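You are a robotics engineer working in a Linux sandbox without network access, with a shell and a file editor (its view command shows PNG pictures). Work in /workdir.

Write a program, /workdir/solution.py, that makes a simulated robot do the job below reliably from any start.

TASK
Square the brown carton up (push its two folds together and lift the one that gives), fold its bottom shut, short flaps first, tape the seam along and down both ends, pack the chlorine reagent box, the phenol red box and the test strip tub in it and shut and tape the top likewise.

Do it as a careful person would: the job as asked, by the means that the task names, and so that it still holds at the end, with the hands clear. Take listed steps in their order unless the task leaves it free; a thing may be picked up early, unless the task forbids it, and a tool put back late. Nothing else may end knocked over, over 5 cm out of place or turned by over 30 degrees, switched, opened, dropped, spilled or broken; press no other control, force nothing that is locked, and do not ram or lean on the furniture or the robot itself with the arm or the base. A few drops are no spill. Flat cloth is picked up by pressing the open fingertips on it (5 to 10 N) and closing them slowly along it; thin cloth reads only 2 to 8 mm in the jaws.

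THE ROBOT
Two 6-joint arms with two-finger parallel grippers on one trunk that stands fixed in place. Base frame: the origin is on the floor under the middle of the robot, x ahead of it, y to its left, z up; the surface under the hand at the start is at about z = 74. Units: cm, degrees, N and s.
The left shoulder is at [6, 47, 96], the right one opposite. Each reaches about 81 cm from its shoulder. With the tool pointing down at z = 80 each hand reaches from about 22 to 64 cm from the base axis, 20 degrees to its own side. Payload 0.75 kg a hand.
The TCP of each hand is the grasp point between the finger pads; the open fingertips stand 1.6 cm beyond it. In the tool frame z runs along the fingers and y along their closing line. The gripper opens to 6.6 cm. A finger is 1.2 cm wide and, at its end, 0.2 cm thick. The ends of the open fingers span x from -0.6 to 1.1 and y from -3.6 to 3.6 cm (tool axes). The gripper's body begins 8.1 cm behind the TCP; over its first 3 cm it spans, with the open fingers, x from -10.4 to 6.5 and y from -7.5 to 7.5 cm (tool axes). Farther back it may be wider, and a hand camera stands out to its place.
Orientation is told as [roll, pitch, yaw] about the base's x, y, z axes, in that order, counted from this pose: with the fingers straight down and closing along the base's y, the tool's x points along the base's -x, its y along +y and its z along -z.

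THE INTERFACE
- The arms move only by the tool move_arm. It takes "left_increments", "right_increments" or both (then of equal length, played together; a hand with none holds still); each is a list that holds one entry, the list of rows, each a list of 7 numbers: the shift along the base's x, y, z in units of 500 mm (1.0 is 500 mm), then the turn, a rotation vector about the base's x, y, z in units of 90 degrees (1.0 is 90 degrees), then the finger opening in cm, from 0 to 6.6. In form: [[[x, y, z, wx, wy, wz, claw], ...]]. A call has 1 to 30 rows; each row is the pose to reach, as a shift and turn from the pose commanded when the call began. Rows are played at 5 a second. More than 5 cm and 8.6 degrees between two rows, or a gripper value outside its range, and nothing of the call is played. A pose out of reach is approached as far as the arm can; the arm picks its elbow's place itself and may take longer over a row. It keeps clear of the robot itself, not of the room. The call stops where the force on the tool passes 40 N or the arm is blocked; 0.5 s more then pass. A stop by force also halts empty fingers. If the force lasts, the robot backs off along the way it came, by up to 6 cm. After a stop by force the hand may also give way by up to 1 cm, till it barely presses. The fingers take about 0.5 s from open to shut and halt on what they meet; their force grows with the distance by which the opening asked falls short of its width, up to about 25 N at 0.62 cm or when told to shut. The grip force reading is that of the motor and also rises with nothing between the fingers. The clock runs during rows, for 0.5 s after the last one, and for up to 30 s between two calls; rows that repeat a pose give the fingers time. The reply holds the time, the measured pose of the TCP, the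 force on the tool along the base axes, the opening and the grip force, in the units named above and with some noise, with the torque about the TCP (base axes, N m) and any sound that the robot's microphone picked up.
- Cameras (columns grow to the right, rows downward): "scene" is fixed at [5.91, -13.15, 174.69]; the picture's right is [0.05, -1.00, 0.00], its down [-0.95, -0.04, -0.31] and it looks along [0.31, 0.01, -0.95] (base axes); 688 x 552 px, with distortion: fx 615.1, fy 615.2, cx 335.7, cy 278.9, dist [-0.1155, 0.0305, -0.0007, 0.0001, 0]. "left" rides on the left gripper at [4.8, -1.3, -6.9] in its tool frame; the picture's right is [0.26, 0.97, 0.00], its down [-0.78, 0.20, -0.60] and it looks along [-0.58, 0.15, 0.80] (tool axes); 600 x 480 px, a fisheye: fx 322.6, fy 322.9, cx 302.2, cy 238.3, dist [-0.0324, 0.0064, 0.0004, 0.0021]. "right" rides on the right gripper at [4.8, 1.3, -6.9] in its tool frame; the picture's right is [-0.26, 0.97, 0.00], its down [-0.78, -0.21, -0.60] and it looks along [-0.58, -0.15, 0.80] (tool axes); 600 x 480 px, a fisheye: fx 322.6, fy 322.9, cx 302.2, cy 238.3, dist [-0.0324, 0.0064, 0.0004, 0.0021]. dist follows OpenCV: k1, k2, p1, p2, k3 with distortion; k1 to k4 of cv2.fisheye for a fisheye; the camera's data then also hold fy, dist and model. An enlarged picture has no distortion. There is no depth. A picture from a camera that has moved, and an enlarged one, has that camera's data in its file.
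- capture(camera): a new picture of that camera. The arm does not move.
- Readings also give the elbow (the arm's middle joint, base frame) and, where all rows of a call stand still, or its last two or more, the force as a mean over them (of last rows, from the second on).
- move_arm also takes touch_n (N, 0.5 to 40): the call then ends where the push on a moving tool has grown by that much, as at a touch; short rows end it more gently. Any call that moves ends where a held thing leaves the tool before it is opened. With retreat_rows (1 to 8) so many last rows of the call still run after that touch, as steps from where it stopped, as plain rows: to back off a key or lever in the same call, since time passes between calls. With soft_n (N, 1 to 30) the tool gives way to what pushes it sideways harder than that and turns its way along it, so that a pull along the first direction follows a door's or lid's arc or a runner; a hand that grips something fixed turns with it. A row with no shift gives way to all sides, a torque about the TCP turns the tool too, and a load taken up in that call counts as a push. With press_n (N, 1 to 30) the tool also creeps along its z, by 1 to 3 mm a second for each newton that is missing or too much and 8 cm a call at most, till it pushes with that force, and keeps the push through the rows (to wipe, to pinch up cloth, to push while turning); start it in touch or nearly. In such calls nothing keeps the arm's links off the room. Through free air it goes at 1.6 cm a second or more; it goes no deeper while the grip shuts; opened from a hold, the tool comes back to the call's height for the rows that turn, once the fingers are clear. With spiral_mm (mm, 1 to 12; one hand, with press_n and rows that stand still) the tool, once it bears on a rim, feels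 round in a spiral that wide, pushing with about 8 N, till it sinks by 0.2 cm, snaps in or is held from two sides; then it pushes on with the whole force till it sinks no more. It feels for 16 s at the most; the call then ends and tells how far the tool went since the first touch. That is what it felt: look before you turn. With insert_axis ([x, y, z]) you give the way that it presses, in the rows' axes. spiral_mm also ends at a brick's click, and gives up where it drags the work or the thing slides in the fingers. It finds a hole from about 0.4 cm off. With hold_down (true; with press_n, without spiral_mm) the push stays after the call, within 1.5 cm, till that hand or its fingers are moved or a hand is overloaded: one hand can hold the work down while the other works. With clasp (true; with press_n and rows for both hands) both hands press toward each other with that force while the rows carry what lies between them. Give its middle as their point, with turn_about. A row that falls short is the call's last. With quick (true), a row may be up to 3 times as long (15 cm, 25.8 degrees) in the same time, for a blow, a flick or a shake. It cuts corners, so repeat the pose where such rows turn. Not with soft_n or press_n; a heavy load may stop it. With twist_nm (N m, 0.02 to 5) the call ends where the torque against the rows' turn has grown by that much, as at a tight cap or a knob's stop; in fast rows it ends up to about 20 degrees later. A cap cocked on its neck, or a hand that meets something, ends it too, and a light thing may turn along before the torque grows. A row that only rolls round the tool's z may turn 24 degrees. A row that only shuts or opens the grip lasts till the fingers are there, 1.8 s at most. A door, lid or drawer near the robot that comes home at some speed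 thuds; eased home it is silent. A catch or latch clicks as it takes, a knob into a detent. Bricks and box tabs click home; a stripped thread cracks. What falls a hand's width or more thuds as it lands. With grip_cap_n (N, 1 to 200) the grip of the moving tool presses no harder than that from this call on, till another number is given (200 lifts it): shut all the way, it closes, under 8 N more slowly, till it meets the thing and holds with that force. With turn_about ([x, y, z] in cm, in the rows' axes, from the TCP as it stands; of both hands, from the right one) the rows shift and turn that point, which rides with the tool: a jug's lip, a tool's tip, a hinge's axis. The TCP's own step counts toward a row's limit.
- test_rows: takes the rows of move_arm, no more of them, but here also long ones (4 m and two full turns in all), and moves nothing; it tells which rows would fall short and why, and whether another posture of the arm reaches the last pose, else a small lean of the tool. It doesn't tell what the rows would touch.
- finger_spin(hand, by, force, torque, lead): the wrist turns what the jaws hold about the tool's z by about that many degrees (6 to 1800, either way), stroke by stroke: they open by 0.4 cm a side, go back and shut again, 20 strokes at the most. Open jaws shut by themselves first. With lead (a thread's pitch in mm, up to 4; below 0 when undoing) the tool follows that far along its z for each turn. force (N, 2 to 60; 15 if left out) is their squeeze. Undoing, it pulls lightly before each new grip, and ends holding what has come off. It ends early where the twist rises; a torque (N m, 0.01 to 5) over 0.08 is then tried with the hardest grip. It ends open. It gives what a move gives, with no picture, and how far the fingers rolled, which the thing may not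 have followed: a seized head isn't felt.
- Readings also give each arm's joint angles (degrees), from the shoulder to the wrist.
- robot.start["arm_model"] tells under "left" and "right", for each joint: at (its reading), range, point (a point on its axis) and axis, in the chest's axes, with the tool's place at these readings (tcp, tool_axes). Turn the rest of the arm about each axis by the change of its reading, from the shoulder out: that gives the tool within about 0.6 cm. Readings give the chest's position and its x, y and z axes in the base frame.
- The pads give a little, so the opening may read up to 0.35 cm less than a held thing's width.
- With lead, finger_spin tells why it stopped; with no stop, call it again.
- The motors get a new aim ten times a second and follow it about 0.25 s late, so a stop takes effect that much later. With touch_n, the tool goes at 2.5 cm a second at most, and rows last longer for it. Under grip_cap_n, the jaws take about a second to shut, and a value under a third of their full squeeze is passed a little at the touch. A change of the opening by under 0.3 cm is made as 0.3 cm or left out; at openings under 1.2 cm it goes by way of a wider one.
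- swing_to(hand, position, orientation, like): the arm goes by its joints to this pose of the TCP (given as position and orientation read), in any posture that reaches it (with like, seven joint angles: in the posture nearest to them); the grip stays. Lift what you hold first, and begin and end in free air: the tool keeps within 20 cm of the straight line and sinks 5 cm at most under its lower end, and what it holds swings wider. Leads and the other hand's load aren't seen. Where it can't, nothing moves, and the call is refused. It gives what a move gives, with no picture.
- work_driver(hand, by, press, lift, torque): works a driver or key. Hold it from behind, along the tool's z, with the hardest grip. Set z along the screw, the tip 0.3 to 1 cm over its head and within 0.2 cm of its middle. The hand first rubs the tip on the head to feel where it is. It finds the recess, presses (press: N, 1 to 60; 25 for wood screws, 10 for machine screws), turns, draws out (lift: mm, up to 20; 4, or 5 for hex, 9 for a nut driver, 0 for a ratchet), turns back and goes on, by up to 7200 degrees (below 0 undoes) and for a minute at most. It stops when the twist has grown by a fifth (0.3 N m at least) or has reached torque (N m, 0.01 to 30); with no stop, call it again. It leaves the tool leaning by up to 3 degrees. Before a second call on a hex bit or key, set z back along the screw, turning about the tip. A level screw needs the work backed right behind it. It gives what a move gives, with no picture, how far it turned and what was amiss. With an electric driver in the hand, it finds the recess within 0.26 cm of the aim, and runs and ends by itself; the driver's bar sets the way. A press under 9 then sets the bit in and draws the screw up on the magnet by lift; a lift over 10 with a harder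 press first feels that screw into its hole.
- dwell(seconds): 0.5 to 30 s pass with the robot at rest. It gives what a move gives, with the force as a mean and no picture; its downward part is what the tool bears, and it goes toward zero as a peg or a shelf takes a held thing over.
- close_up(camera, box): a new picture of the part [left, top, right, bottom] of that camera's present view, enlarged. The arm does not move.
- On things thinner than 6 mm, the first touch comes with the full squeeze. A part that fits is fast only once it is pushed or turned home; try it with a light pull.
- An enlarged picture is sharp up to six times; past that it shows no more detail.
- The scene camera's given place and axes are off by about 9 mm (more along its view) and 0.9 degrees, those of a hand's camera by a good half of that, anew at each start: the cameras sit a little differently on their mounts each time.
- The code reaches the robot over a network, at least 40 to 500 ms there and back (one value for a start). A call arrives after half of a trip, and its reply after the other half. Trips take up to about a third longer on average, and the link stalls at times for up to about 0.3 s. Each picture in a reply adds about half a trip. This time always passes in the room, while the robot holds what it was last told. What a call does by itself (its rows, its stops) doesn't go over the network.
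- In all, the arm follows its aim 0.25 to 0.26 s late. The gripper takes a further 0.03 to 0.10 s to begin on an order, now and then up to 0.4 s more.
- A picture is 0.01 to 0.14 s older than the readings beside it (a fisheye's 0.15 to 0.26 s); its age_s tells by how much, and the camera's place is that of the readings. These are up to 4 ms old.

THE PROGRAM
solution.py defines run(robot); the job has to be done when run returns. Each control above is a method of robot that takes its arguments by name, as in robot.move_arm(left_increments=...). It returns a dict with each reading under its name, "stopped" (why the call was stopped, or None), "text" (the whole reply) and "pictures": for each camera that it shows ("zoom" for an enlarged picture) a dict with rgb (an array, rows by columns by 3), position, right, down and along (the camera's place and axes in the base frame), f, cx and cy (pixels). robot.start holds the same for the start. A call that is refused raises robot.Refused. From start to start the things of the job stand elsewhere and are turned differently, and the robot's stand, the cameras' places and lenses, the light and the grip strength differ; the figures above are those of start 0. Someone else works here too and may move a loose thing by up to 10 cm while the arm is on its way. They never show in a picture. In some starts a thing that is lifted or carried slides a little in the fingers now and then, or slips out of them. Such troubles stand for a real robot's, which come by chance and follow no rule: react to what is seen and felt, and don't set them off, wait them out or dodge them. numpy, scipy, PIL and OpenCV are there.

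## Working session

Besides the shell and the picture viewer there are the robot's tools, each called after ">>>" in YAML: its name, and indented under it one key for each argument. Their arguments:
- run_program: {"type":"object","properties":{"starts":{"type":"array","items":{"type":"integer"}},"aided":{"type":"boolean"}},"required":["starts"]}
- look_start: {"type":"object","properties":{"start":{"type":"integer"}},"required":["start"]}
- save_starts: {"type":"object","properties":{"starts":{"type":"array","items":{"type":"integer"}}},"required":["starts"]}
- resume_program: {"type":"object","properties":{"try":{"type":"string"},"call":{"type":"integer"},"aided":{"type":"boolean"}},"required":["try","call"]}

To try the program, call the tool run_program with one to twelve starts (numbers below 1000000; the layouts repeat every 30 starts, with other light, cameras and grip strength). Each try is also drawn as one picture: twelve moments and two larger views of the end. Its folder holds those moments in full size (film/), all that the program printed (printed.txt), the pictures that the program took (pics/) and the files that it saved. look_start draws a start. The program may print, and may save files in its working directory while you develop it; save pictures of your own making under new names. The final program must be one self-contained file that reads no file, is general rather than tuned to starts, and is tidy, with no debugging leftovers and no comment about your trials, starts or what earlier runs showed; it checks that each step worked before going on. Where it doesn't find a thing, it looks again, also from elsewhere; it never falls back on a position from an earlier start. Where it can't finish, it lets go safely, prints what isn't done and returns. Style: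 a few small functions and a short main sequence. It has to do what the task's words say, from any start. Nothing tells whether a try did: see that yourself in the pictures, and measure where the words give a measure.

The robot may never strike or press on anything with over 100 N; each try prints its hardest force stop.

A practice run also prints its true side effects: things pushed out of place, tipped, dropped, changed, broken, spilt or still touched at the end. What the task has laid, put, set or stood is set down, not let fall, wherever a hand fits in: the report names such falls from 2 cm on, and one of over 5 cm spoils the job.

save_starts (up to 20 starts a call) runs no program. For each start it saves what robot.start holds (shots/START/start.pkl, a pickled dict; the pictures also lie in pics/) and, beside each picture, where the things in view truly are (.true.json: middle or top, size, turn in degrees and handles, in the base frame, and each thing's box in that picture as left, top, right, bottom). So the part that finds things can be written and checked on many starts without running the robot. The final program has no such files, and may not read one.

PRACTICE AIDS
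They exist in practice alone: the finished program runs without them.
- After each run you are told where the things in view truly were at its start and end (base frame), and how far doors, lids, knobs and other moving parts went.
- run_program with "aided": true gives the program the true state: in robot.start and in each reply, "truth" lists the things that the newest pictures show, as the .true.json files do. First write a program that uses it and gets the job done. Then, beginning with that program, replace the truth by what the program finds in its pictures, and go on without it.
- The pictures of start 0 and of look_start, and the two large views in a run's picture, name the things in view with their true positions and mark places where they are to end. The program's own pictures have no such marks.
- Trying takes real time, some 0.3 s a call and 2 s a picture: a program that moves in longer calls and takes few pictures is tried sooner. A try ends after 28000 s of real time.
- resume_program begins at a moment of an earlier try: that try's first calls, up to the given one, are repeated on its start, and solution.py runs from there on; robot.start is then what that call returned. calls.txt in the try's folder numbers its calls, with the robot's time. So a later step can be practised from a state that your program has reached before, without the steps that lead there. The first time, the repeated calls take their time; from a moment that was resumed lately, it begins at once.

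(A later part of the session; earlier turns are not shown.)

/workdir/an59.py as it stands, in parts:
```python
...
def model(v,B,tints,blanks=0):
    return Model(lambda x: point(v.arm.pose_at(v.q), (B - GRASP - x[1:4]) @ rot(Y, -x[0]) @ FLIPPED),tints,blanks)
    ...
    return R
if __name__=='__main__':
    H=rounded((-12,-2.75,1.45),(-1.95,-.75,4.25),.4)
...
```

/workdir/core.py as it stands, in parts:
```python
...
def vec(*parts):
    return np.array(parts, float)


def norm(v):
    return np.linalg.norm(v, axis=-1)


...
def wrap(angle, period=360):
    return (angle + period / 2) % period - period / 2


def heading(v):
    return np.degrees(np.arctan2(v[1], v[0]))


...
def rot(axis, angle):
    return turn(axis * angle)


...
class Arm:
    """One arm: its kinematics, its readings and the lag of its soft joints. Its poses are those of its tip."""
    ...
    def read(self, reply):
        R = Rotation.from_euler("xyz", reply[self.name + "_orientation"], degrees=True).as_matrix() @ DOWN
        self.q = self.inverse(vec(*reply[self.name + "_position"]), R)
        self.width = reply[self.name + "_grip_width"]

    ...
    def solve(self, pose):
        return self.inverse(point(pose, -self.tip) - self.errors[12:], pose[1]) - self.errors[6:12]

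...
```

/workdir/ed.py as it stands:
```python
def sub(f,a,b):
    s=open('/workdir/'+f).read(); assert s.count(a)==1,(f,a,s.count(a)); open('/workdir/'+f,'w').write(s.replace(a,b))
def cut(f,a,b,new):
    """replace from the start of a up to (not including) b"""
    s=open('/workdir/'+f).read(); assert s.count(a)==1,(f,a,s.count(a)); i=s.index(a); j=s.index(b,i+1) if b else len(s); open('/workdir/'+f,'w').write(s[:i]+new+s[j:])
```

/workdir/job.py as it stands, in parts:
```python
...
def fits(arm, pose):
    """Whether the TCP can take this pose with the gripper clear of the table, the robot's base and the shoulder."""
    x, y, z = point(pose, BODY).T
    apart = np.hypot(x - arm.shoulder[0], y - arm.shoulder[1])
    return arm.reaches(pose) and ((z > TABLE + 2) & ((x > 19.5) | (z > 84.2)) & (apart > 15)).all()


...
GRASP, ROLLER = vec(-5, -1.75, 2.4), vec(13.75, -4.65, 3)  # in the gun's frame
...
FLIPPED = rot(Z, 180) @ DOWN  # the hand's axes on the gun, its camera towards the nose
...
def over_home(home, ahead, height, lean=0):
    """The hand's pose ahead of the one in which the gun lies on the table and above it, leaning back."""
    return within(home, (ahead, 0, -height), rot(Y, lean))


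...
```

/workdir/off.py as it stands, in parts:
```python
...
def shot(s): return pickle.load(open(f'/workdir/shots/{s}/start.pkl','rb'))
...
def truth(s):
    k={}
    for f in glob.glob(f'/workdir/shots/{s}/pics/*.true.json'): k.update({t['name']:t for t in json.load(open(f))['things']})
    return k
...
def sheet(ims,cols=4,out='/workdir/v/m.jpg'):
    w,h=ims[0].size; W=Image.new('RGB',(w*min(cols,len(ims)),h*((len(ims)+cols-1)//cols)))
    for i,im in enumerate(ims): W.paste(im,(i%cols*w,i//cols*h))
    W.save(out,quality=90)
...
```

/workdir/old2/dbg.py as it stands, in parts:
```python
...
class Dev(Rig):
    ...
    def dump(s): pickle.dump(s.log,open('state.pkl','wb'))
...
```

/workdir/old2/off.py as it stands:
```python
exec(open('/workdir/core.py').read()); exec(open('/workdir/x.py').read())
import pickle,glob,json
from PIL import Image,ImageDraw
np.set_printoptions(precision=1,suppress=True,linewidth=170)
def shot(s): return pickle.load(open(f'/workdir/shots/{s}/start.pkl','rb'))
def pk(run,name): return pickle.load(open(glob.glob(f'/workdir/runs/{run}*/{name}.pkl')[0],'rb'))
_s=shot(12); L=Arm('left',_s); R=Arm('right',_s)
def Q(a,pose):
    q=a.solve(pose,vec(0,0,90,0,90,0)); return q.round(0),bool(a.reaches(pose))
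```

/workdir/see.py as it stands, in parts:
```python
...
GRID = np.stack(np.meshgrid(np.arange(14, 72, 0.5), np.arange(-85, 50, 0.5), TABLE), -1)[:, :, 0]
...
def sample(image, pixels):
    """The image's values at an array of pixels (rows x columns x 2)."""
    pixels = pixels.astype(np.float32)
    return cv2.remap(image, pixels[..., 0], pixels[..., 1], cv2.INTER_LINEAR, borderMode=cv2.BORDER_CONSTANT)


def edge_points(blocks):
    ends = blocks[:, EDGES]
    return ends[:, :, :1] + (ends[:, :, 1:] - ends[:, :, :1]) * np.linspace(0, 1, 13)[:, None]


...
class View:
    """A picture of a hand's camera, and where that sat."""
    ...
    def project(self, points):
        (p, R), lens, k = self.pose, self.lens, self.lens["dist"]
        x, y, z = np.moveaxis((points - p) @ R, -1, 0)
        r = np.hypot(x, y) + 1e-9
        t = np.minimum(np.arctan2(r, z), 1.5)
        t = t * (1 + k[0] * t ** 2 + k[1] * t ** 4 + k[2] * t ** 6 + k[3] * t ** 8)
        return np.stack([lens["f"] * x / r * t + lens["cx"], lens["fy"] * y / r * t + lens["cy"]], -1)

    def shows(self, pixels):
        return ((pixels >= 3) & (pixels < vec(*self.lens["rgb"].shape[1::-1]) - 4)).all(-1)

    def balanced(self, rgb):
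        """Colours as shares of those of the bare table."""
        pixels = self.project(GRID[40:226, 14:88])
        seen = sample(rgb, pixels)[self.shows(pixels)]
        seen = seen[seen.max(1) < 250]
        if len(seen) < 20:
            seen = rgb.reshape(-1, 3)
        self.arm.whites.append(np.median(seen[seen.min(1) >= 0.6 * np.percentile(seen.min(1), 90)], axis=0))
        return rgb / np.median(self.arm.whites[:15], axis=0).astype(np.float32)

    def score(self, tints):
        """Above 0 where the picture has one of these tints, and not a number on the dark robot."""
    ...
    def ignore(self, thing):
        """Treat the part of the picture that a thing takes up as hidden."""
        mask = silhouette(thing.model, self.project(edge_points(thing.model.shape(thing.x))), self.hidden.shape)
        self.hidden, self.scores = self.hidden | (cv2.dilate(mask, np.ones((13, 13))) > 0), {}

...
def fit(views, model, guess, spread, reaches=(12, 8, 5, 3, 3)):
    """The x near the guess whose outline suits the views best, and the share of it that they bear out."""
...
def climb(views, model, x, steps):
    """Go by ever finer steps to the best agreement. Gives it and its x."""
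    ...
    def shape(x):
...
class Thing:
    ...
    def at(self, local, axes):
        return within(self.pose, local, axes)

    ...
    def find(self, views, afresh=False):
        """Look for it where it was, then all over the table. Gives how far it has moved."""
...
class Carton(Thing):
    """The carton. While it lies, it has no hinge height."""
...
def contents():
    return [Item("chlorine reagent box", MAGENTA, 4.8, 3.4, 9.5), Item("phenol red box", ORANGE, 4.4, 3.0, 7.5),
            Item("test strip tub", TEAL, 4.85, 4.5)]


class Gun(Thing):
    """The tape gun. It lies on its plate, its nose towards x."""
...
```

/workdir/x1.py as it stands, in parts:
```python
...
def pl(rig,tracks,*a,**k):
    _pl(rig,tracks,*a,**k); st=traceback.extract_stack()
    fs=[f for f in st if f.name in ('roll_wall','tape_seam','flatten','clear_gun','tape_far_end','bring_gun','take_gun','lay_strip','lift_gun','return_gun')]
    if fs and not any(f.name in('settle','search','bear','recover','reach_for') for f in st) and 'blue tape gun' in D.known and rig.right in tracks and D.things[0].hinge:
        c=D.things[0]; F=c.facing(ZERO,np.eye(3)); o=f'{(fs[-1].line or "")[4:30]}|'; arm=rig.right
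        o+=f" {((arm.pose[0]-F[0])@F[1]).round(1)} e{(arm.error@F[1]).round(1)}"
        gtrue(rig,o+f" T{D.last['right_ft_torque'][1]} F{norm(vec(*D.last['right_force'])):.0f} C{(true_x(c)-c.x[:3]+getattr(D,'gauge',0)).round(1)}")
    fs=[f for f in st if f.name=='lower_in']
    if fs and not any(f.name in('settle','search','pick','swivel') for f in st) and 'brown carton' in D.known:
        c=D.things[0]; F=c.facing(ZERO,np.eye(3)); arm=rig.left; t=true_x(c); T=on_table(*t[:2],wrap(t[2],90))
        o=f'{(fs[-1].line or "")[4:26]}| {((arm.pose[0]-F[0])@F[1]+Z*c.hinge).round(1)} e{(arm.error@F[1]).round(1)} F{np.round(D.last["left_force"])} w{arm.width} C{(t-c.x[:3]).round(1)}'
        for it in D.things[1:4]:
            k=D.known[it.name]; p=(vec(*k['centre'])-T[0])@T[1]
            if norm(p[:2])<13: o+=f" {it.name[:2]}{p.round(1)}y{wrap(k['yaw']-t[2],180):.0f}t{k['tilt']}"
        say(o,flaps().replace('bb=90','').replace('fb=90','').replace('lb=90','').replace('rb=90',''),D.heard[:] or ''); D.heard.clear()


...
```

```bash
cd /workdir; for r in runs/133_*; do echo $r; grep -E 'swing\(\{arm: (\(CARRY, DOWN|carried\(arm, gun|over_home)|go\(arm, over_home\(gun' $r/log.txt | sed -E "s/ T[-0-9.]+//; s/\| \[[^]]*\] e\[[^]]*\]//; s/ C\[[^]]*\]//; s/ro \[.*\] w/w/" | cut -c1-100 | head -7; done | head -70
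```

```text
runs/133_start48
[408] swing({arm: (CARRY, DOWN)} F6 p3 k-1 [0.7 -0 0.3] w2.17
[443] swing({arm: (CARRY, DOWN)} F8 p48 k-5 [-1.1 -0.1 -0.5] w2.2
[446] swing({arm: over_home(gun. F11 p48 k-4 [-1.1 -0.2 -0.5] w2.2
[447] go(arm, over_home(gun.home F7 p28 k-1 [-1 -0.1 -0.2] w2.17
[448] go(arm, over_home(gun.home F8 p1 k-1 [-0.5 -0.1 0.1] w2.17
[732] swing({arm: (CARRY, DOWN)} F9 p9 k-1 [0.6 -0 0.3] w2.17
[767] swing({arm: (CARRY, DOWN)} F8 p50 k-1 [-1.2 -0.1 -0.5] w2.17
runs/133_start49
[433] swing({arm: (CARRY, DOWN)} F4 p49 k-1 [-0.1 0.5 -0.4] w2.18
[468] swing({arm: (CARRY, DOWN)} F11 p49 k-3 [-0.4 0.4 -0.4] w2.21
[471] swing({arm: over_home(gun. F1 p49 k-3 [-0.2 -0.6 -0.3] w2.21
[472] go(arm, over_home(gun.home F9 p28 k-1 [0.1 -0.5 0] w2.18
[473] go(arm, over_home(gun.home F6 p0 k-1 [0.7 -0.4 0.5] w2.18
[774] swing({arm: (CARRY, DOWN)} F7 p49 k-1 [-0.1 0.1 -0.3] w2.18
[809] swing({arm: (CARRY, DOWN)} F9 p49 k-2 [-0.3 0.1 -0.4] w2.21
runs/133_start50
[418] swing({arm: (CARRY, DOWN)} F7 p49 k0 [-0.1 0.3 -0.5] w2.18
[451] swing({arm: (CARRY, DOWN)} F10 p49 k-2 [-0.9 0.2 -0.5] w2.18
[454] swing({arm: over_home(gun. F0 p48 k-2 [-1 -0.4 -0.5] w2.18
[455] go(arm, over_home(gun.home F8 p27 k-1 [-0.8 -0.4 -0.2] w2.18
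[456] go(arm, over_home(gun.home F7 p-1 k-0 [-0.5 -0.3 0.1] w2.16
[750] swing({arm: (CARRY, DOWN)} F7 p49 k-0 [-0.1 0.2 -0.5] w2.18
[783] swing({arm: (CARRY, DOWN)} F11 p48 k-3 [-0.5 0.1 -0.7] w2.22
runs/133_start51
runs/133_start52
[444] swing({arm: (CARRY, DOWN)} F7 p32 k-1 [-0.3 0.2 -0.5] w2.18
[479] swing({arm: (CARRY, DOWN)} F8 p47 k-2 [-1.2 0.2 -1] w2.18
[482] swing({arm: over_home(gun. F9 p47 k-2 [-0.5 -0.2 -0.4] w2.18
[483] go(arm, over_home(gun.home F4 p27 k-1 [-0.1 -0.3 -0.2] w2.18
[484] go(arm, over_home(gun.home F6 p0 k-1 [0.3 -0.3 -0.2] w2.18
[769] swing({arm: (CARRY, DOWN)} F8 p35 k-1 [-0.3 -0.2 -0.5] w2.18
[804] swing({arm: (CARRY, DOWN)} F9 p48 k-2 [-1 -0.2 -0.9] w2.18
runs/133_start53
[384] swing({arm: (CARRY, DOWN)} F8 p48 k-0 [-0.3 0.5 -0.5] w2.18
[419] swing({arm: (CARRY, DOWN)} F10 p46 k-6 [-1.1 0.4 -0.8] w2.25
[422] swing({arm: over_home(gun. F1 p47 k-5 [-1 -0.7 -0.7] w2.25
[423] go(arm, over_home(gun.home F4 p27 k-1 [-0.6 -0.5 -0.4] w2.18
[424] go(arm, over_home(gun.home F6 p1 k-1 [-0.3 -0.6 -0.1] w2.18
[701] swing({arm: (CARRY, DOWN)} F7 p48 k-0 [-0.5 0.2 -0.4] w2.18
[736] swing({arm: (CARRY, DOWN)} F12 p46 k-3 [-1 0.1 -0.7] w2.21
runs/133_start54
[406] swing({arm: (CARRY, DOWN)} F10 p49 k-1 [-0.6 0.1 -1.1] w2.19
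[441] swing({arm: (CARRY, DOWN)} F9 p50 k-5 [-1.2 -0.1 -0.9] w2.22
[444] swing({arm: over_home(gun. F1 p50 k-5 [0.1 -0.2 0.2] w2.22
[445] go(arm, over_home(gun.home F7 p26 k-1 [0.6 -0.2 0.4] w2.19
[446] go(arm, over_home(gun.home F19 p-0 k-0 [1.2 -0.3 0.4] w2.16
[745] swing({arm: (CARRY, DOWN)} F5 p48 k-1 [-0.7 -0.2 -1.2] w2.19
[781] swing({arm: (CARRY, DOWN)} F9 p48 k-2 [-0.9 -0.3 -1.2] w2.19
runs/133_start55
[380] swing({arm: (CARRY, DOWN)} F5 p48 k-0 [-0.5 0.2 -0.6] w2.2
[415] swing({arm: (CARRY, DOWN)} F10 p46 k-6 [-1 0.1 -0.9] w2.29
[418] swing({arm: over_home(gun. F13 p46 k-6 [-0.7 -0.3 -0.7] w2.27
[419] go(arm, over_home(gun.home F10 p27 k-0 [-0.5 -0.3 -0.3] w2.18
[420] go(arm, over_home(gun.home F3 p1 k-1 [-0.2 -0.4 -0] w2.18
[703] swing({arm: (CARRY, DOWN)} F6 p49 k-0 [-0.4 0.1 -0.6] w2.2
[738] swing({arm: (CARRY, DOWN)} F7 p45 k-5 [-1 0.1 -0.9] w2.23
runs/133_start56
[381] swing({arm: (CARRY, DOWN)} F7 p49 k-0 [-0.5 0.6 -0.5] w2.18
[416] swing({arm: (CARRY, DOWN)} F12 p48 k-2 [-0.9 0.6 -0.5] w2.18
[418] swing({arm: over_home(gun. F11 p48 k-2 [-0.9 -0.6 -0.8] w2.18
[419] go(arm, over_home(gun.home F3 p27 k-1 [-0.7 -0.5 -0.2] w2.18
[420] go(arm, over_home(gun.home F6 p0 k-1 [-0.2 -0.4 0.2] w2.18
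[713] swing({arm: (CARRY, DOWN)} F7 p49 k-0 [-0.4 0.7 -0.3] w2.18
[748] swing({arm: (CARRY, DOWN)} F11 p48 k-2 [-0.7 0.7 -0.5] w2.18
runs/133_start57
[397] swing({arm: (CARRY, DOWN)} F9 p50 k-0 [-0.3 0.3 -0.3] w2.18
[432] swing({arm: (CARRY, DOWN)} F11 p49 k-3 [-0.6 0.3 -0.4] w2.21
[435] swing({arm: over_home(gun. F12 p49 k-3 [-0.9 -0.4 -0.7] w2.21
[436] go(arm, over_home(gun.home F12 p28 k-1 [-0.6 -0.3 -0.2] w2.18
```

```bash
cd /workdir; cp job.py old2/job_133.py; cp see.py old2/see_133.py; cp core.py old2/core_133.py; cat > an64.py <<'E'
from off import *
exec(open('job.py').read())
for s in range(30):
    t=truth(s).get('blue tape gun')
    if not t: print(s,'?'); continue
    g=Gun(); g.x=vec(*t['centre'][:2],t['yaw'])
    holds=[(GRASP - X * 1.5, rot(Z, twist) @ FLIPPED) for twist in (0, 4, -4, 8, -8, 12, -12)]
    h=max(holds, key=lambda hold: abs(R.solve(g.at(*hold))[5]) < 168); home=g.at(h[0]+X*2.5,h[1])
    print(s,g.x,[(l,int(fits(R,over_home(home,2,18,l))),int(fits(R,over_home(home,2.8,11,l)))) for l in (20,33,45)],R.solve(over_home(home,2.8,11,45)).round(0))
E
python3 an64.py
```

```text
0 ?
1 [ 40.5 -58.8  10. ] [(20, 1, 1), (33, 1, 1), (45, 1, 1)] [-39.   3. 140.  85.  33.  57.]
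2 ?
3 ?
4 ?
5 [ 45.9 -61.9  16. ] [(20, 1, 1), (33, 1, 1), (45, 1, 1)] [-39.  14. 124.  73.  37.  65.]
6 [ 49.5 -67.2  24. ] [(20, 1, 1), (33, 1, 1), (45, 1, 1)] [-43.  25. 105.  61.  48.  72.]
7 ?
8 ?
9 ?
10 ?
11 ?
12 ?
13 ?
14 ?
15 [ 49.  -48.2  21. ] [(20, 1, 1), (33, 1, 1), (45, 1, 1)] [-16.  10. 130.  87.  25.  65.]
16 [ 42.4 -51.   -4. ] [(20, 1, 1), (33, 1, 1), (45, 1, 1)] [-17.  -2. 147. 120.  17.  44.]
17 ?
18 ?
19 [ 39.6 -63.    2. ] [(20, 1, 1), (33, 1, 1), (45, 1, 1)] [-45.   4. 139.  86.  31.  58.]
20 [ 49.8 -45.3  -8. ] [(20, 1, 1), (33, 1, 1), (45, 1, 1)] [   6.    8.  134. -111.   13.  -56.]
21 ?
22 [ 41.8 -60.2 -10. ] [(20, 1, 1), (33, 1, 1), (45, 1, 1)] [-31.   1. 144. 116.  16.  48.]
23 ?
24 [ 41.  -60.3   0. ] [(20, 1, 1), (33, 1, 1), (45, 1, 1)] [-37.   2. 142.  95.  26.  56.]
25 ?
26 ?
27 ?
28 ?
29 [ 31.4 -56.2  32. ] [(20, 1, 1), (33, 1, 1), (45, 1, 1)] [-55.  -0. 145.  62.  53.  46.]
```

>>> save_starts:
  starts: [51,100,101,102,103,104,105,106,107,108,109,110,111,112,113,114,115,116,117,118]

```text
shots/51: start.pkl, pics/000_scene.true.json, pics/000_right.true.json, pics/000_left.true.json
shots/100: start.pkl, pics/000_scene.true.json, pics/000_right.true.json, pics/000_left.true.json
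shots/101: start.pkl, pics/000_scene.true.json, pics/000_right.true.json, pics/000_left.true.json
shots/102: start.pkl, pics/000_scene.true.json, pics/000_right.true.json, pics/000_left.true.json
shots/103: start.pkl, pics/000_scene.true.json, pics/000_right.true.json, pics/000_left.true.json
shots/104: start.pkl, pics/000_scene.true.json, pics/000_right.true.json, pics/000_left.true.json
shots/105: start.pkl, pics/000_scene.true.json, pics/000_right.true.json, pics/000_left.true.json
shots/106: start.pkl, pics/000_scene.true.json, pics/000_right.true.json, pics/000_left.true.json
shots/107: start.pkl, pics/000_scene.true.json, pics/000_right.true.json, pics/000_left.true.json
shots/108: start.pkl, pics/000_scene.true.json, pics/000_right.true.json, pics/000_left.true.json
shots/109: start.pkl, pics/000_scene.true.json, pics/000_right.true.json, pics/000_left.true.json
shots/110: start.pkl, pics/000_scene.true.json, pics/000_right.true.json, pics/000_left.true.json
shots/111: start.pkl, pics/000_scene.true.json, pics/000_right.true.json, pics/000_left.true.json
shots/112: start.pkl, pics/000_scene.true.json, pics/000_right.true.json, pics/000_left.true.json
shots/113: start.pkl, pics/000_scene.true.json, pics/000_right.true.json, pics/000_left.true.json
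shots/114: start.pkl, pics/000_scene.true.json, pics/000_right.true.json, pics/000_left.true.json
shots/115: start.pkl, pics/000_scene.true.json, pics/000_right.true.json, pics/000_left.true.json
shots/116: start.pkl, pics/000_scene.true.json, pics/000_right.true.json, pics/000_left.true.json
shots/117: start.pkl, pics/000_scene.true.json, pics/000_right.true.json, pics/000_left.true.json
shots/118: start.pkl, pics/000_scene.true.json, pics/000_right.true.json, pics/000_left.true.json
```

>>> save_starts:
  starts: [119,120,121,122,123,124,125,126,127,128,129,130,131,132,133,134,135,136,137,138]

```text
shots/119: start.pkl, pics/000_scene.true.json, pics/000_right.true.json, pics/000_left.true.json
shots/120: start.pkl, pics/000_scene.true.json, pics/000_right.true.json, pics/000_left.true.json
shots/121: start.pkl, pics/000_scene.true.json, pics/000_right.true.json, pics/000_left.true.json
shots/122: start.pkl, pics/000_scene.true.json, pics/000_right.true.json, pics/000_left.true.json
shots/123: start.pkl, pics/000_scene.true.json, pics/000_right.true.json, pics/000_left.true.json
shots/124: start.pkl, pics/000_scene.true.json, pics/000_right.true.json, pics/000_left.true.json
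shots/125: start.pkl, pics/000_scene.true.json, pics/000_right.true.json, pics/000_left.true.json
shots/126: start.pkl, pics/000_scene.true.json, pics/000_right.true.json, pics/000_left.true.json
shots/127: start.pkl, pics/000_scene.true.json, pics/000_right.true.json, pics/000_left.true.json
shots/128: start.pkl, pics/000_scene.true.json, pics/000_right.true.json, pics/000_left.true.json
shots/129: start.pkl, pics/000_scene.true.json, pics/000_right.true.json, pics/000_left.true.json
shots/130: start.pkl, pics/000_scene.true.json, pics/000_right.true.json, pics/000_left.true.json
shots/131: start.pkl, pics/000_scene.true.json, pics/000_right.true.json, pics/000_left.true.json
shots/132: start.pkl, pics/000_scene.true.json, pics/000_right.true.json, pics/000_left.true.json
shots/133: start.pkl, pics/000_scene.true.json, pics/000_right.true.json, pics/000_left.true.json
shots/134: start.pkl, pics/000_scene.true.json, pics/000_right.true.json, pics/000_left.true.json
shots/135: start.pkl, pics/000_scene.true.json, pics/000_right.true.json, pics/000_left.true.json
shots/136: start.pkl, pics/000_scene.true.json, pics/000_right.true.json, pics/000_left.true.json
shots/137: start.pkl, pics/000_scene.true.json, pics/000_right.true.json, pics/000_left.true.json
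shots/138: start.pkl, pics/000_scene.true.json, pics/000_right.true.json, pics/000_left.true.json
```

>>> save_starts:
  starts: [139,140,141,142,143,144,145,146,147,148,149,150,151,152,153,154,155,156,157,158]

```text
shots/139: start.pkl, pics/000_scene.true.json, pics/000_right.true.json, pics/000_left.true.json
shots/140: start.pkl, pics/000_scene.true.json, pics/000_right.true.json, pics/000_left.true.json
shots/141: start.pkl, pics/000_scene.true.json, pics/000_right.true.json, pics/000_left.true.json
shots/142: start.pkl, pics/000_scene.true.json, pics/000_right.true.json, pics/000_left.true.json
shots/143: start.pkl, pics/000_scene.true.json, pics/000_right.true.json, pics/000_left.true.json
shots/144: start.pkl, pics/000_scene.true.json, pics/000_right.true.json, pics/000_left.true.json
shots/145: start.pkl, pics/000_scene.true.json, pics/000_right.true.json, pics/000_left.true.json
shots/146: start.pkl, pics/000_scene.true.json, pics/000_right.true.json, pics/000_left.true.json
shots/147: start.pkl, pics/000_scene.true.json, pics/000_right.true.json, pics/000_left.true.json
shots/148: start.pkl, pics/000_scene.true.json, pics/000_right.true.json, pics/000_left.true.json
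shots/149: start.pkl, pics/000_scene.true.json, pics/000_right.true.json, pics/000_left.true.json
shots/150: start.pkl, pics/000_scene.true.json, pics/000_right.true.json, pics/000_left.true.json
shots/151: start.pkl, pics/000_scene.true.json, pics/000_right.true.json, pics/000_left.true.json
shots/152: start.pkl, pics/000_scene.true.json, pics/000_right.true.json, pics/000_left.true.json
shots/153: start.pkl, pics/000_scene.true.json, pics/000_right.true.json, pics/000_left.true.json
shots/154: start.pkl, pics/000_scene.true.json, pics/000_right.true.json, pics/000_left.true.json
shots/155: start.pkl, pics/000_scene.true.json, pics/000_right.true.json, pics/000_left.true.json
shots/156: start.pkl, pics/000_scene.true.json, pics/000_right.true.json, pics/000_left.true.json
shots/157: start.pkl, pics/000_scene.true.json, pics/000_right.true.json, pics/000_left.true.json
shots/158: start.pkl, pics/000_scene.true.json, pics/000_right.true.json, pics/000_left.true.json
```

```bash
cd /workdir; cat > an65.py <<'E'
from off import *
import os,sys
rows=[]
for s in sorted(map(int,os.listdir('shots'))):
    st=shot(s)
    for n in ('left','right'):
        a=Arm(n,st); v=View(st['pictures'][n],a)
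        rgb=cv2.GaussianBlur(v.lens['rgb'].astype(np.float32),(0,0),0.8)
        px=v.project(GRID[40:226,14:88]); seen=sample(rgb,px)[v.shows(px)]
        tab=seen[seen.min(1)>=0.6*np.percentile(seen.min(1),90)]
        rows.append((s,n,(tab.max(1)>=250).mean(),np.median(tab,axis=0),a.whites[0]))
rows.sort(key=lambda r:-r[3].sum())
for r in rows[:22]+rows[-10:]: print(r[0],r[1],round(r[2],2),r[3].round(),r[4].round())
print(len(rows))
E
python3 an65.py
```

```text
112 left 0.73 [254. 253. 239.] [235. 228. 212.]
51 right 0.82 [254. 253. 219.] [220. 172. 107.]
154 left 0.41 [247. 243. 224.] [234. 230. 212.]
31 left 0.42 [247. 242. 222.] [225. 219. 200.]
139 left 0.47 [250. 236. 221.] [244. 229. 212.]
140 right 0.33 [244. 235. 220.] [238. 228. 213.]
19 left 0.61 [253. 231. 202.] [231. 209. 181.]
153 right 0.19 [234. 229. 219.] [231. 225. 216.]
133 left 0.62 [254. 232. 193.] [225. 198. 161.]
124 right 0.02 [230. 230. 215.] [230. 230. 214.]
103 left 0.37 [239. 226. 209.] [224. 211. 196.]
51 left 0.16 [242. 227. 202.] [240. 225. 200.]
113 left 0.01 [231. 224. 214.] [231. 224. 213.]
148 left 0.0 [217. 224. 216.] [217. 224. 216.]
153 left 0.01 [223. 220. 212.] [223. 219. 212.]
105 right 0.0 [235. 220. 194.] [235. 220. 194.]
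11 right 0.0 [239. 222. 184.] [239. 222. 184.]
112 right 0.32 [240. 214. 188.] [224. 199. 175.]
124 left 0.0 [222. 218. 199.] [222. 218. 199.]
29 left 0.09 [230. 218. 191.] [227. 216. 188.]
138 left 0.03 [228. 216. 191.] [228. 216. 191.]
7 left 0.33 [244. 212. 179.] [237. 205. 173.]
108 right 0.0 [145. 138. 119.] [145. 138. 119.]
13 right 0.0 [149. 137. 114.] [149. 137. 114.]
125 left 0.0 [146. 133. 113.] [146. 133. 113.]
152 right 0.0 [137. 133. 117.] [137. 133. 117.]
22 right 0.0 [142. 129. 113.] [142. 129. 113.]
115 right 0.0 [138. 131. 111.] [138. 131. 111.]
129 right 0.0 [138. 126. 105.] [138. 126. 105.]
3 right 0.0 [129. 123. 110.] [129. 123. 110.]
106 right 0.0 [123. 121. 117.] [123. 121. 117.]
137 right 0.0 [101.  98.  92.] [101.  98.  92.]
184
```

```bash
cd /workdir; cat > an66.py <<'E'
from off import *
import os,sys
from multiprocessing import Pool
old=View.balanced
def new(self,rgb):
    pixels = self.project(GRID[40:226, 14:88])
    seen = sample(rgb, pixels)[self.shows(pixels)]
    if len(seen) < 20:
        seen = rgb.reshape(-1, 3)
    self.arm.whites.append(np.median(seen[seen.min(1) >= 0.6 * np.percentile(seen.min(1), 90)], axis=0))
    return rgb / np.median(self.arm.whites[:15], axis=0).astype(np.float32)
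def one(s):
    st=shot(s); out=[]; T=truth(s)
    for n in ('left','right'):
        for th in [Carton(),*contents(),Gun()]:
            t=T.get({'carton':'brown carton','tape gun':'blue tape gun'}.get(th.name,th.name))
            if not t: continue
            r=[]
            for f in (old,new):
                View.balanced=f; a=Arm(n,st); v=View(st['pictures'][n],a)
                x=th.x.copy(); x[:3]=*t['centre'][:2],t['yaw']+90*(th.name=='carton')
                px=v.project(edge_points(th.model.shape(x))).reshape(-1,2)
                if v.shows(px).mean()<(0.5 if th.name=='carton' else 0.95): break
                q=px[v.shows(px)].astype(int)
                if v.hidden[q[:,1],q[:,0]].mean()>0.3: break
                _,x=climb([v],th.model,x,th.spread*np.r_[1,1,1,np.zeros(len(x)-3)])
                x,sup=fit([v],th.model,x,th.spread); r.append(sup)
            if len(r)==2: out.append((s,n,th.name[:6],*r,a.whites[0].round()))
    return out
if __name__=='__main__':
    R_=sum(Pool(8).map(one,sorted(map(int,os.listdir('shots')))),[])
    pickle.dump(R_,open('v/col.pkl','wb'))
    for nm in ('carton','chlori','phenol','test s','tape g'):
        r=[x for x in R_ if x[2]==nm]; print(nm,len(r),np.percentile([x[3] for x in r],[0,5,25,50]),np.percentile([x[4] for x in r],[0,5,25,50])) if r else 0
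        for x in sorted(r,key=lambda x:min(x[3:5]))[:6]: print('   ',x[0],x[1],round(x[3],2),round(x[4],2),x[5])
    print([ (x[0],x[1],x[2],round(x[3],2),round(x[4],2)) for x in R_ if abs(x[3]-x[4])>0.06])
E
nproc; time python3 an66.py
```

```text
2
carton 149 [0.   0.49 0.67 0.83] [0.18 0.51 0.68 0.83]
    51 right 0.0 0.82 [254. 253. 219.]
    125 right 0.18 0.18 [157. 144. 122.]
    135 left 0.2 0.2 [203. 183. 157.]
    155 right 0.25 0.25 [182. 173. 157.]
    6 right 0.41 0.41 [167. 160. 144.]
    154 right 0.42 0.42 [205. 195. 176.]
chlori 91 [0.   0.24 0.56 0.74] [0.   0.24 0.57 0.74]
    28 right 0.0 0.0 [162. 153. 140.]
    29 left 0.0 0.0 [230. 218. 191.]
    153 right 0.0 0.0 [234. 229. 219.]
    5 left 0.05 0.05 [217. 202. 177.]
    120 left 0.22 0.22 [201. 190. 180.]
    100 right 0.25 0.25 [176. 170. 156.]
phenol 95 [0.   0.03 0.63 0.84] [0.   0.03 0.64 0.84]
    17 left 0.0 0.0 [207. 192. 175.]
    28 left 0.0 0.0 [188. 177. 164.]
    118 left 0.0 0.0 [185. 181. 169.]
    120 right 0.0 0.0 [203. 192. 180.]
    139 left 0.0 0.0 [250. 236. 221.]
    30 right 0.04 0.04 [167. 163. 149.]
test s 110 [0.47 0.61 0.68 0.76] [0.47 0.61 0.68 0.76]
    114 right 0.47 0.47 [173. 158. 143.]
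    123 right 0.47 0.47 [222. 198. 175.]
    10 right 0.5 0.5 [166. 158. 149.]
    146 left 0.55 0.55 [187. 183. 180.]
    6 left 0.56 0.56 [176. 162. 142.]
    144 left 0.61 0.61 [180. 183. 174.]
tape g 17 [0.   0.   0.59 0.8 ] [0.   0.   0.59 0.8 ]
    125 right 0.0 0.0 [157. 144. 122.]
    129 right 0.0 0.0 [138. 126. 105.]
    5 right 0.32 0.32 [199. 180. 155.]
    152 right 0.51 0.51 [137. 133. 117.]
    31 right 0.59 0.59 [195. 188. 170.]
    126 right 0.6 0.6 [183. 176. 158.]
[(5, 'right', 'carton', np.float64(0.57), np.float64(0.65)), (51, 'right', 'carton', np.float64(0.0), np.float64(0.82)), (112, 'left', 'phenol', np.float64(0.58), np.float64(0.67)), (112, 'right', 'carton', np.float64(0.61), np.float64(0.55)), (132, 'left', 'chlori', np.float64(0.54), np.float64(0.46)), (139, 'left', 'carton', np.float64(0.72), np.float64(0.9))]
real	1m39.327s
user	2m39.116s
sys	0m3.055s
```

```bash
cd /workdir; python3 - <<'E'
from ed import *
sub('see.py',"        seen = seen[seen.max(1) < 250]\n","")
E
cat > an67.py <<'E'
from off import *
ims=[]
for s,n,k in [(139,'left',2),(153,'right',1),(29,'left',1),(17,'left',2),(118,'left',2),(125,'right',4),(129,'right',4),(125,'right',0),(135,'left',0),(155,'right',0),(51,'right',2),(137,'right',0)]:
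    st=shot(s); th=[Carton(),*contents(),Gun()][k]; a=Arm(n,st); v=View(st['pictures'][n],a)
    im=v.lens['rgb'].copy(); sc=v.score(th.model.tints)
    m=(sc>0).astype(np.uint8); im[cv2.dilate(m,np.ones((3,3)))>m]=(0,255,0); h=v.hidden.astype(np.uint8); im[cv2.dilate(h,np.ones((3,3)))>h]=(255,0,0)
    t=truth(s).get({'carton':'brown carton','tape gun':'blue tape gun'}.get(th.name,th.name)); p=v.project(vec(*t['centre'])); cv2.circle(im,(int(p[0]),int(p[1])),5,(0,0,255),2)
    cv2.putText(im,f'{s} {n} {th.name}',(10,470),0,0.8,(255,255,0),2)
    ims.append(Image.fromarray(im).resize((480,384)))
sheet(ims,4)
E
python3 an67.py
```

```text
(no output)
```

View /workdir/v/m.jpg

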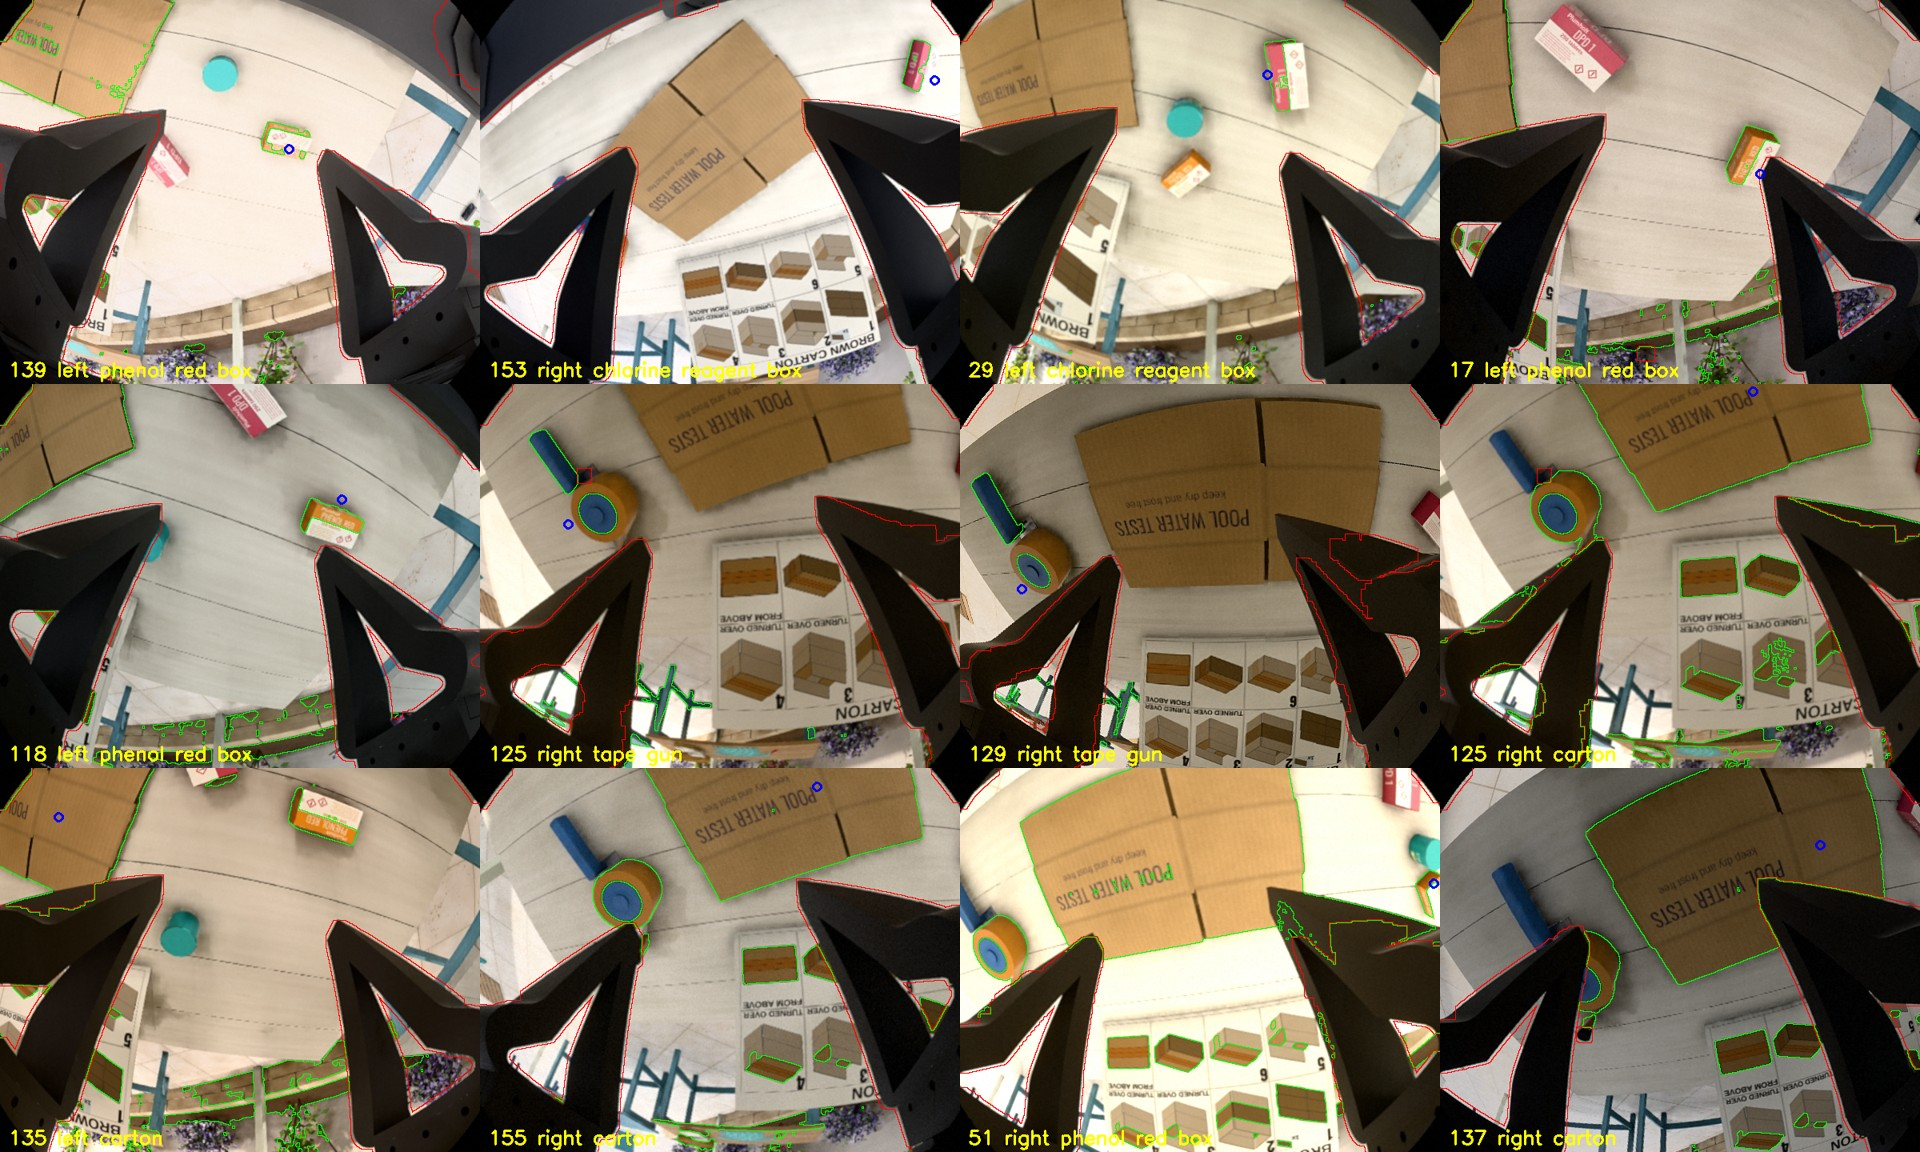

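```bash
cd /workdir; cat > an68.py <<'E'
from off import *
ims=[]
for s,n in [(139,'left'),(112,'left'),(154,'left'),(31,'left'),(133,'left'),(19,'left'),(51,'left'),(103,'left'),(113,'left'),(148,'left'),(153,'left'),(124,'left')]:
    st=shot(s); th=contents()[1]; a=Arm(n,st); v=View(st['pictures'][n],a)
    t=truth(s).get(th.name); p=v.project(vec(*t['centre']))
    th.x=vec(*t['centre'][:2],t['yaw']); 
    try: th.find([v],afresh=True); ok=''
    except Trouble: ok='NF'
    x,sup=fit([v],th.model,th.x,th.spread)
    if sup>0.3: p=v.project(vec(*x[:2],76))
    lo=np.clip(p.astype(int)-50,0,(500,380)); c=lambda im:cv2.resize(im[lo[1]:lo[1]+100,lo[0]:lo[0]+100],(320,320),interpolation=cv2.INTER_CUBIC)
    im=c(v.lens['rgb']); sc=c(np.nan_to_num(v.score(th.model.tints),nan=-1))
    m=(sc>0).astype(np.uint8); im[cv2.dilate(m,np.ones((3,3)))>m]=(0,160,0)
    cv2.putText(im,f'{s} {ok} s{sup:.2f} dy{wrap(x[2]-t["yaw"]):.0f}',(10,310),0,0.7,(0,0,255),2)
    ims.append(Image.fromarray(im))
    rgb=v.lens['rgb'][lo[1]:lo[1]+100,lo[0]:lo[0]+100].reshape(-1,3).astype(int); ch=v.chroma[lo[1]:lo[1]+100,lo[0]:lo[0]+100].reshape(-1,2)
    k=(rgb[:,0]>240)&(norm(ch)>0.07)
    if k.sum()>10: print(s,k.sum(),np.median(rgb[k],axis=0),np.median(ch[k],axis=0),heading(np.median(ch[k],axis=0)).round(),a.whites[0])
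sheet(ims,6)
E
python3 an68.py
```

```text
139 307 [250. 184. 140.] [0.09 0.04] 24.0 [249.67 235.52 220.54]
112 483 [254. 193. 137.] [0.1  0.05] 27.0 [254.16 252.65 239.12]
154 779 [254. 192. 125.] [0.1  0.06] 31.0 [246.98 243.32 224.35]
31 541 [252. 197. 138.] [0.09 0.05] 31.0 [246.56 241.57 221.95]
133 398 [253.5 180.  109. ] [0.1  0.06] 29.0 [254.28 232.04 192.84]
19 460 [252. 182. 122.] [0.09 0.05] 30.0 [253.38 231.42 202.33]
51 484 [252. 181. 128.] [0.09 0.04] 25.0 [241.72 226.53 201.86]
103 802 [253. 190. 124.] [0.1  0.06] 33.0 [238.72 226.04 209.46]
113 741 [246. 184. 130.] [0.1  0.06] 29.0 [231.2  223.83 213.61]
148 145 [242. 205. 156.] [0.09 0.05] 29.0 [217.04 223.74 215.58]
153 368 [245. 197. 152.] [0.08 0.04] 27.0 [222.69 219.53 212.21]
124 240 [245.  199.  148.5] [0.08 0.04] 28.0 [222.21 218.09 199.19]
```

View /workdir/v/m.jpg

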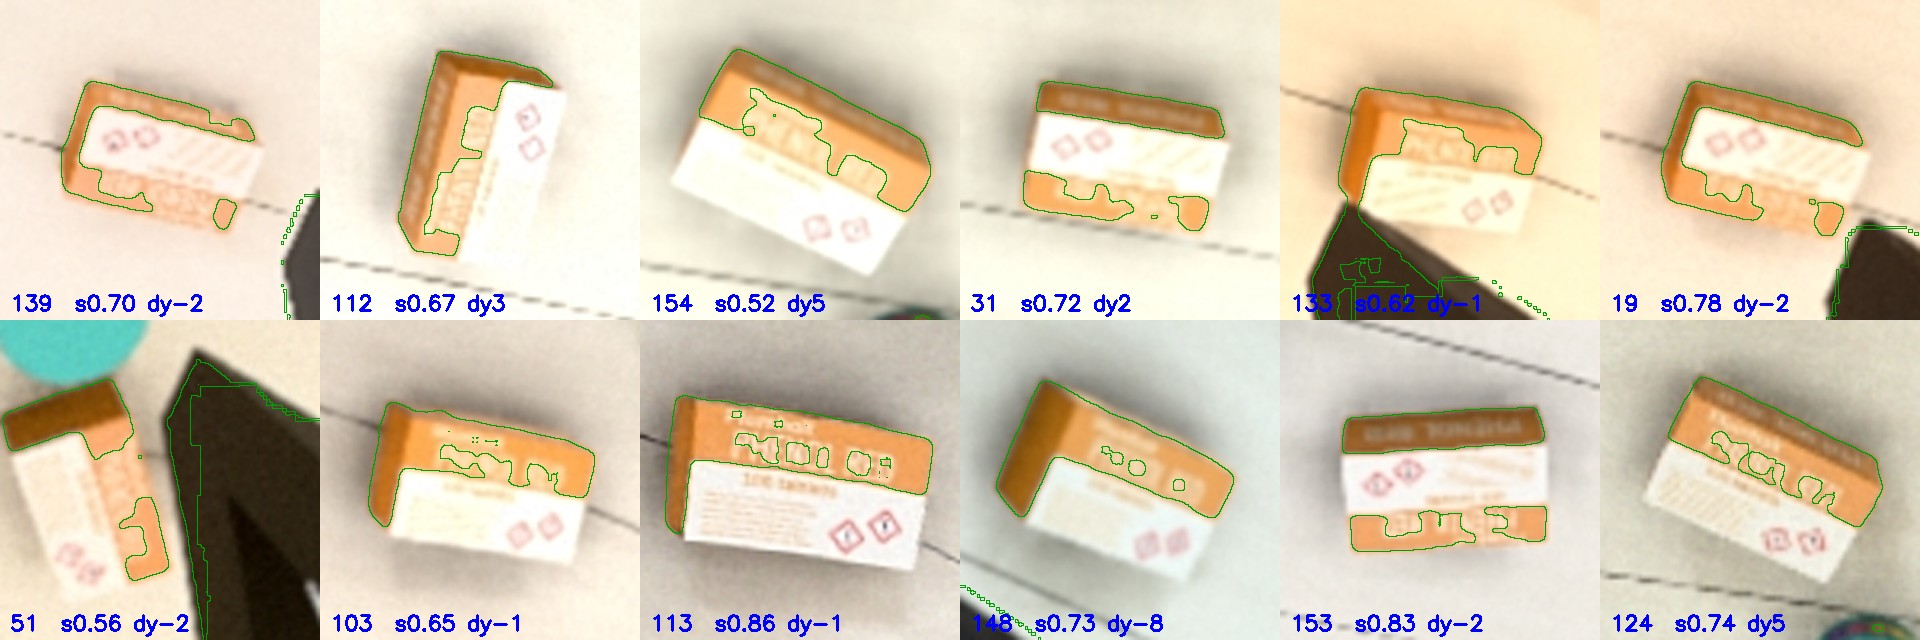

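```bash
cd /workdir; cat an62.py; cat > an69.py <<'E'
from off import *
import os,sys,re
from multiprocessing import Pool
K=(0.09,0.075,0.06)
def trial(V,k,x0,afresh,name):
    th=contents()[1] if name=='p' else contents()[0]
    tint=(33,k) if name=='p' else (-12,k-0.01)
    th.model=th.model._replace(tints=(tint,)); th.x=x0.copy()
    try: th.find(V,afresh)
    except Trouble: return None,0
    return th.x,fit(V,th.model,th.x,th.spread)[1]
def one(s):
    st=shot(s); out=[]
    v=View(st['pictures']['left'],Arm('left',st))
    for name,nm in (('p','phenol red box'),('c','chlorine reagent box')):
        t=truth(s).get(nm)
        if not t: continue
        x=vec(*t['centre'][:2],t['yaw']); p=v.project(vec(*t['centre'])).astype(int)
        if not v.shows(p-30) or not v.shows(p+30) or v.hidden[p[1]-25:p[1]+25,p[0]-25:p[0]+25].mean()>0.1: continue
        c=Carton(); T=truth(s)['brown carton']; c.x[:3]=*T['centre'][:2],T['yaw']+90; v.ignore(c)
        r=[trial([v],k,x,True,name) for k in K]
        out.append((s,name,v.arm.whites[0].sum(),[a[1] for a in r],[wrap(a[0][2]-x[2]) if a[0] is not None else 99 for a in r]))
    return out
if __name__=='__main__':
    R_=sum(Pool(2).map(one,sorted(map(int,os.listdir('shots')))),[])
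    for name in 'pc':
      for lo,hi in ((0,520),(520,640),(640,999)):
        r=[x for x in R_ if x[1]==name and lo<x[2]<=hi]; S=np.array([x[3] for x in r]); Y_=np.abs([x[4] for x in r])
        print(name,lo,len(r),'min',S.min(0),'p20',np.percentile(S,20,axis=0),'med',np.median(S,0),'yaw med',np.median(Y_,0),'bad',(Y_>15).sum(0))
E
time python3 an69.py
```

```text
exec(open('/workdir/off.py').read())
import sys,re,os
for r in sys.argv[2:]:
    for l in open(f'runs/{r}/log.txt'):
        m=re.match(r'\[(\d+)\] (find|NOT FOUND) (carton|tape)',l)
        if not m or m[3]!=sys.argv[1]: continue
        s=re.search(r' s(\d\.\d+)',l); s=float(s[1]) if s else 0
        n=f'f{int(m[1]):04d}'; 
        if not os.path.exists(f'runs/{r}/{n}.pkl'): continue
        d=pk(r+'/',n) if 0 else pickle.load(open(f'runs/{r}/{n}.pkl','rb'))
        if not d['views']: continue
        if m[3]=='carton':
            if s>=0.8 and (d['hinge'] or d['x'][3]<20): continue
            th=Carton()
            if d['hinge']: th.stands(0,0,0,d['hinge'])
        else:
            if d['x'][:2].any() and s>0.8: continue
            th=Gun()
        V,_=views_of(r+'/.',n) if 0 else views_of(r[:-0 or None],n) if len(glob.glob(f'runs/{r}*'))==1 else (None,0)
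        if V is None:
            _pk=pk; pk=lambda a,b: d; V,_=views_of(r,n); pk=_pk
        th.x=d['x'].copy(); t=time.time()
        try: th.find(V,afresh=m[3]=='carton' and not d['hinge'])
        except Trouble: print(r,n,'NF',l[:60].strip()); continue
        old=re.search(r'\[([-\d. ]+)\] err',l); old=vec(*map(float,old[1].split())) if old else th.x*0
        diff=np.abs(th.x-old); diff[2]=abs(wrap(diff[2]))
        if diff[:2].max()>0.4 or diff[2:].max()>2.5: print(r,n,'old',old,s,'new',th.x.round(1),f'{time.time()-t:.1f}s',re.findall(r'W=\d+|err \[.*?\]',l))multiprocessing.pool.RemoteTraceback: 
"""
Traceback (most recent call last):
  File "/workdir/an69.py", line 20, in one
    c=Carton(); T=truth(s)['brown carton']; c.x[:3]=*T['centre'][:2],T['yaw']+90; v.ignore(c)
                  ~~~~~~~~^^^^^^^^^^^^^^^^
KeyError: 'brown carton'
"""

The above exception was the direct cause of the following exception:

Traceback (most recent call last):
  File "/workdir/an69.py", line 25, in <module>
    R_=sum(Pool(2).map(one,sorted(map(int,os.listdir('shots')))),[])
           ~~~~~~~~~~~^^^^^^^^^^^^^^^^^^^^^^^^^^^^^^^^^^^^^^^^^^
KeyError: 'brown carton'

real	2m9.638s
user	3m31.976s
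sys	0m1.445s
```

```bash
cd /workdir; sed -i "s/        c=Carton(); T=truth(s)\['brown carton'\]; c.x\[:3\]=\*T\['centre'\]\[:2\],T\['yaw'\]+90; v.ignore(c)/        c=Carton(); T=truth(s%30)['brown carton']; c.x[:3]=*T['centre'][:2],T['yaw']+90; v.ignore(c)/" an69.py; sed -i "s/T=truth(s%30)\['brown carton'\]/T=truth(s).get('brown carton') or dict(centre=[0,0],yaw=0)/" an69.py; time python3 an69.py
```

```text
p 0 18 min [0.67 0.69 0.87] p20 [0.88 0.89 0.89] med [0.92 0.92 0.91] yaw med [2.02 1.94 1.85] bad [0 0 0]
p 520 47 min [0.62 0.63 0.46] p20 [0.77 0.82 0.84] med [0.87 0.89 0.9 ] yaw med [2.1  2.11 2.24] bad [0 0 1]
p 640 11 min [0.   0.43 0.73] p20 [0.62 0.69 0.75] med [0.7  0.74 0.83] yaw med [2.07 2.22 2.06] bad [1 2 1]
c 0 17 min [0.64 0.66 0.66] p20 [0.78 0.83 0.82] med [0.88 0.89 0.89] yaw med [2.09 2.09 1.7 ] bad [1 1 0]
c 520 53 min [0.42 0.45 0.63] p20 [0.69 0.7  0.77] med [0.81 0.86 0.88] yaw med [2.02 1.9  1.89] bad [10  4  5]
c 640 9 min [0.57 0.57 0.68] p20 [0.64 0.67 0.75] med [0.68 0.75 0.8 ] yaw med [0.97 0.64 0.75] bad [1 0 0]
real	3m2.610s
user	5m35.621s
sys	0m2.376s
```

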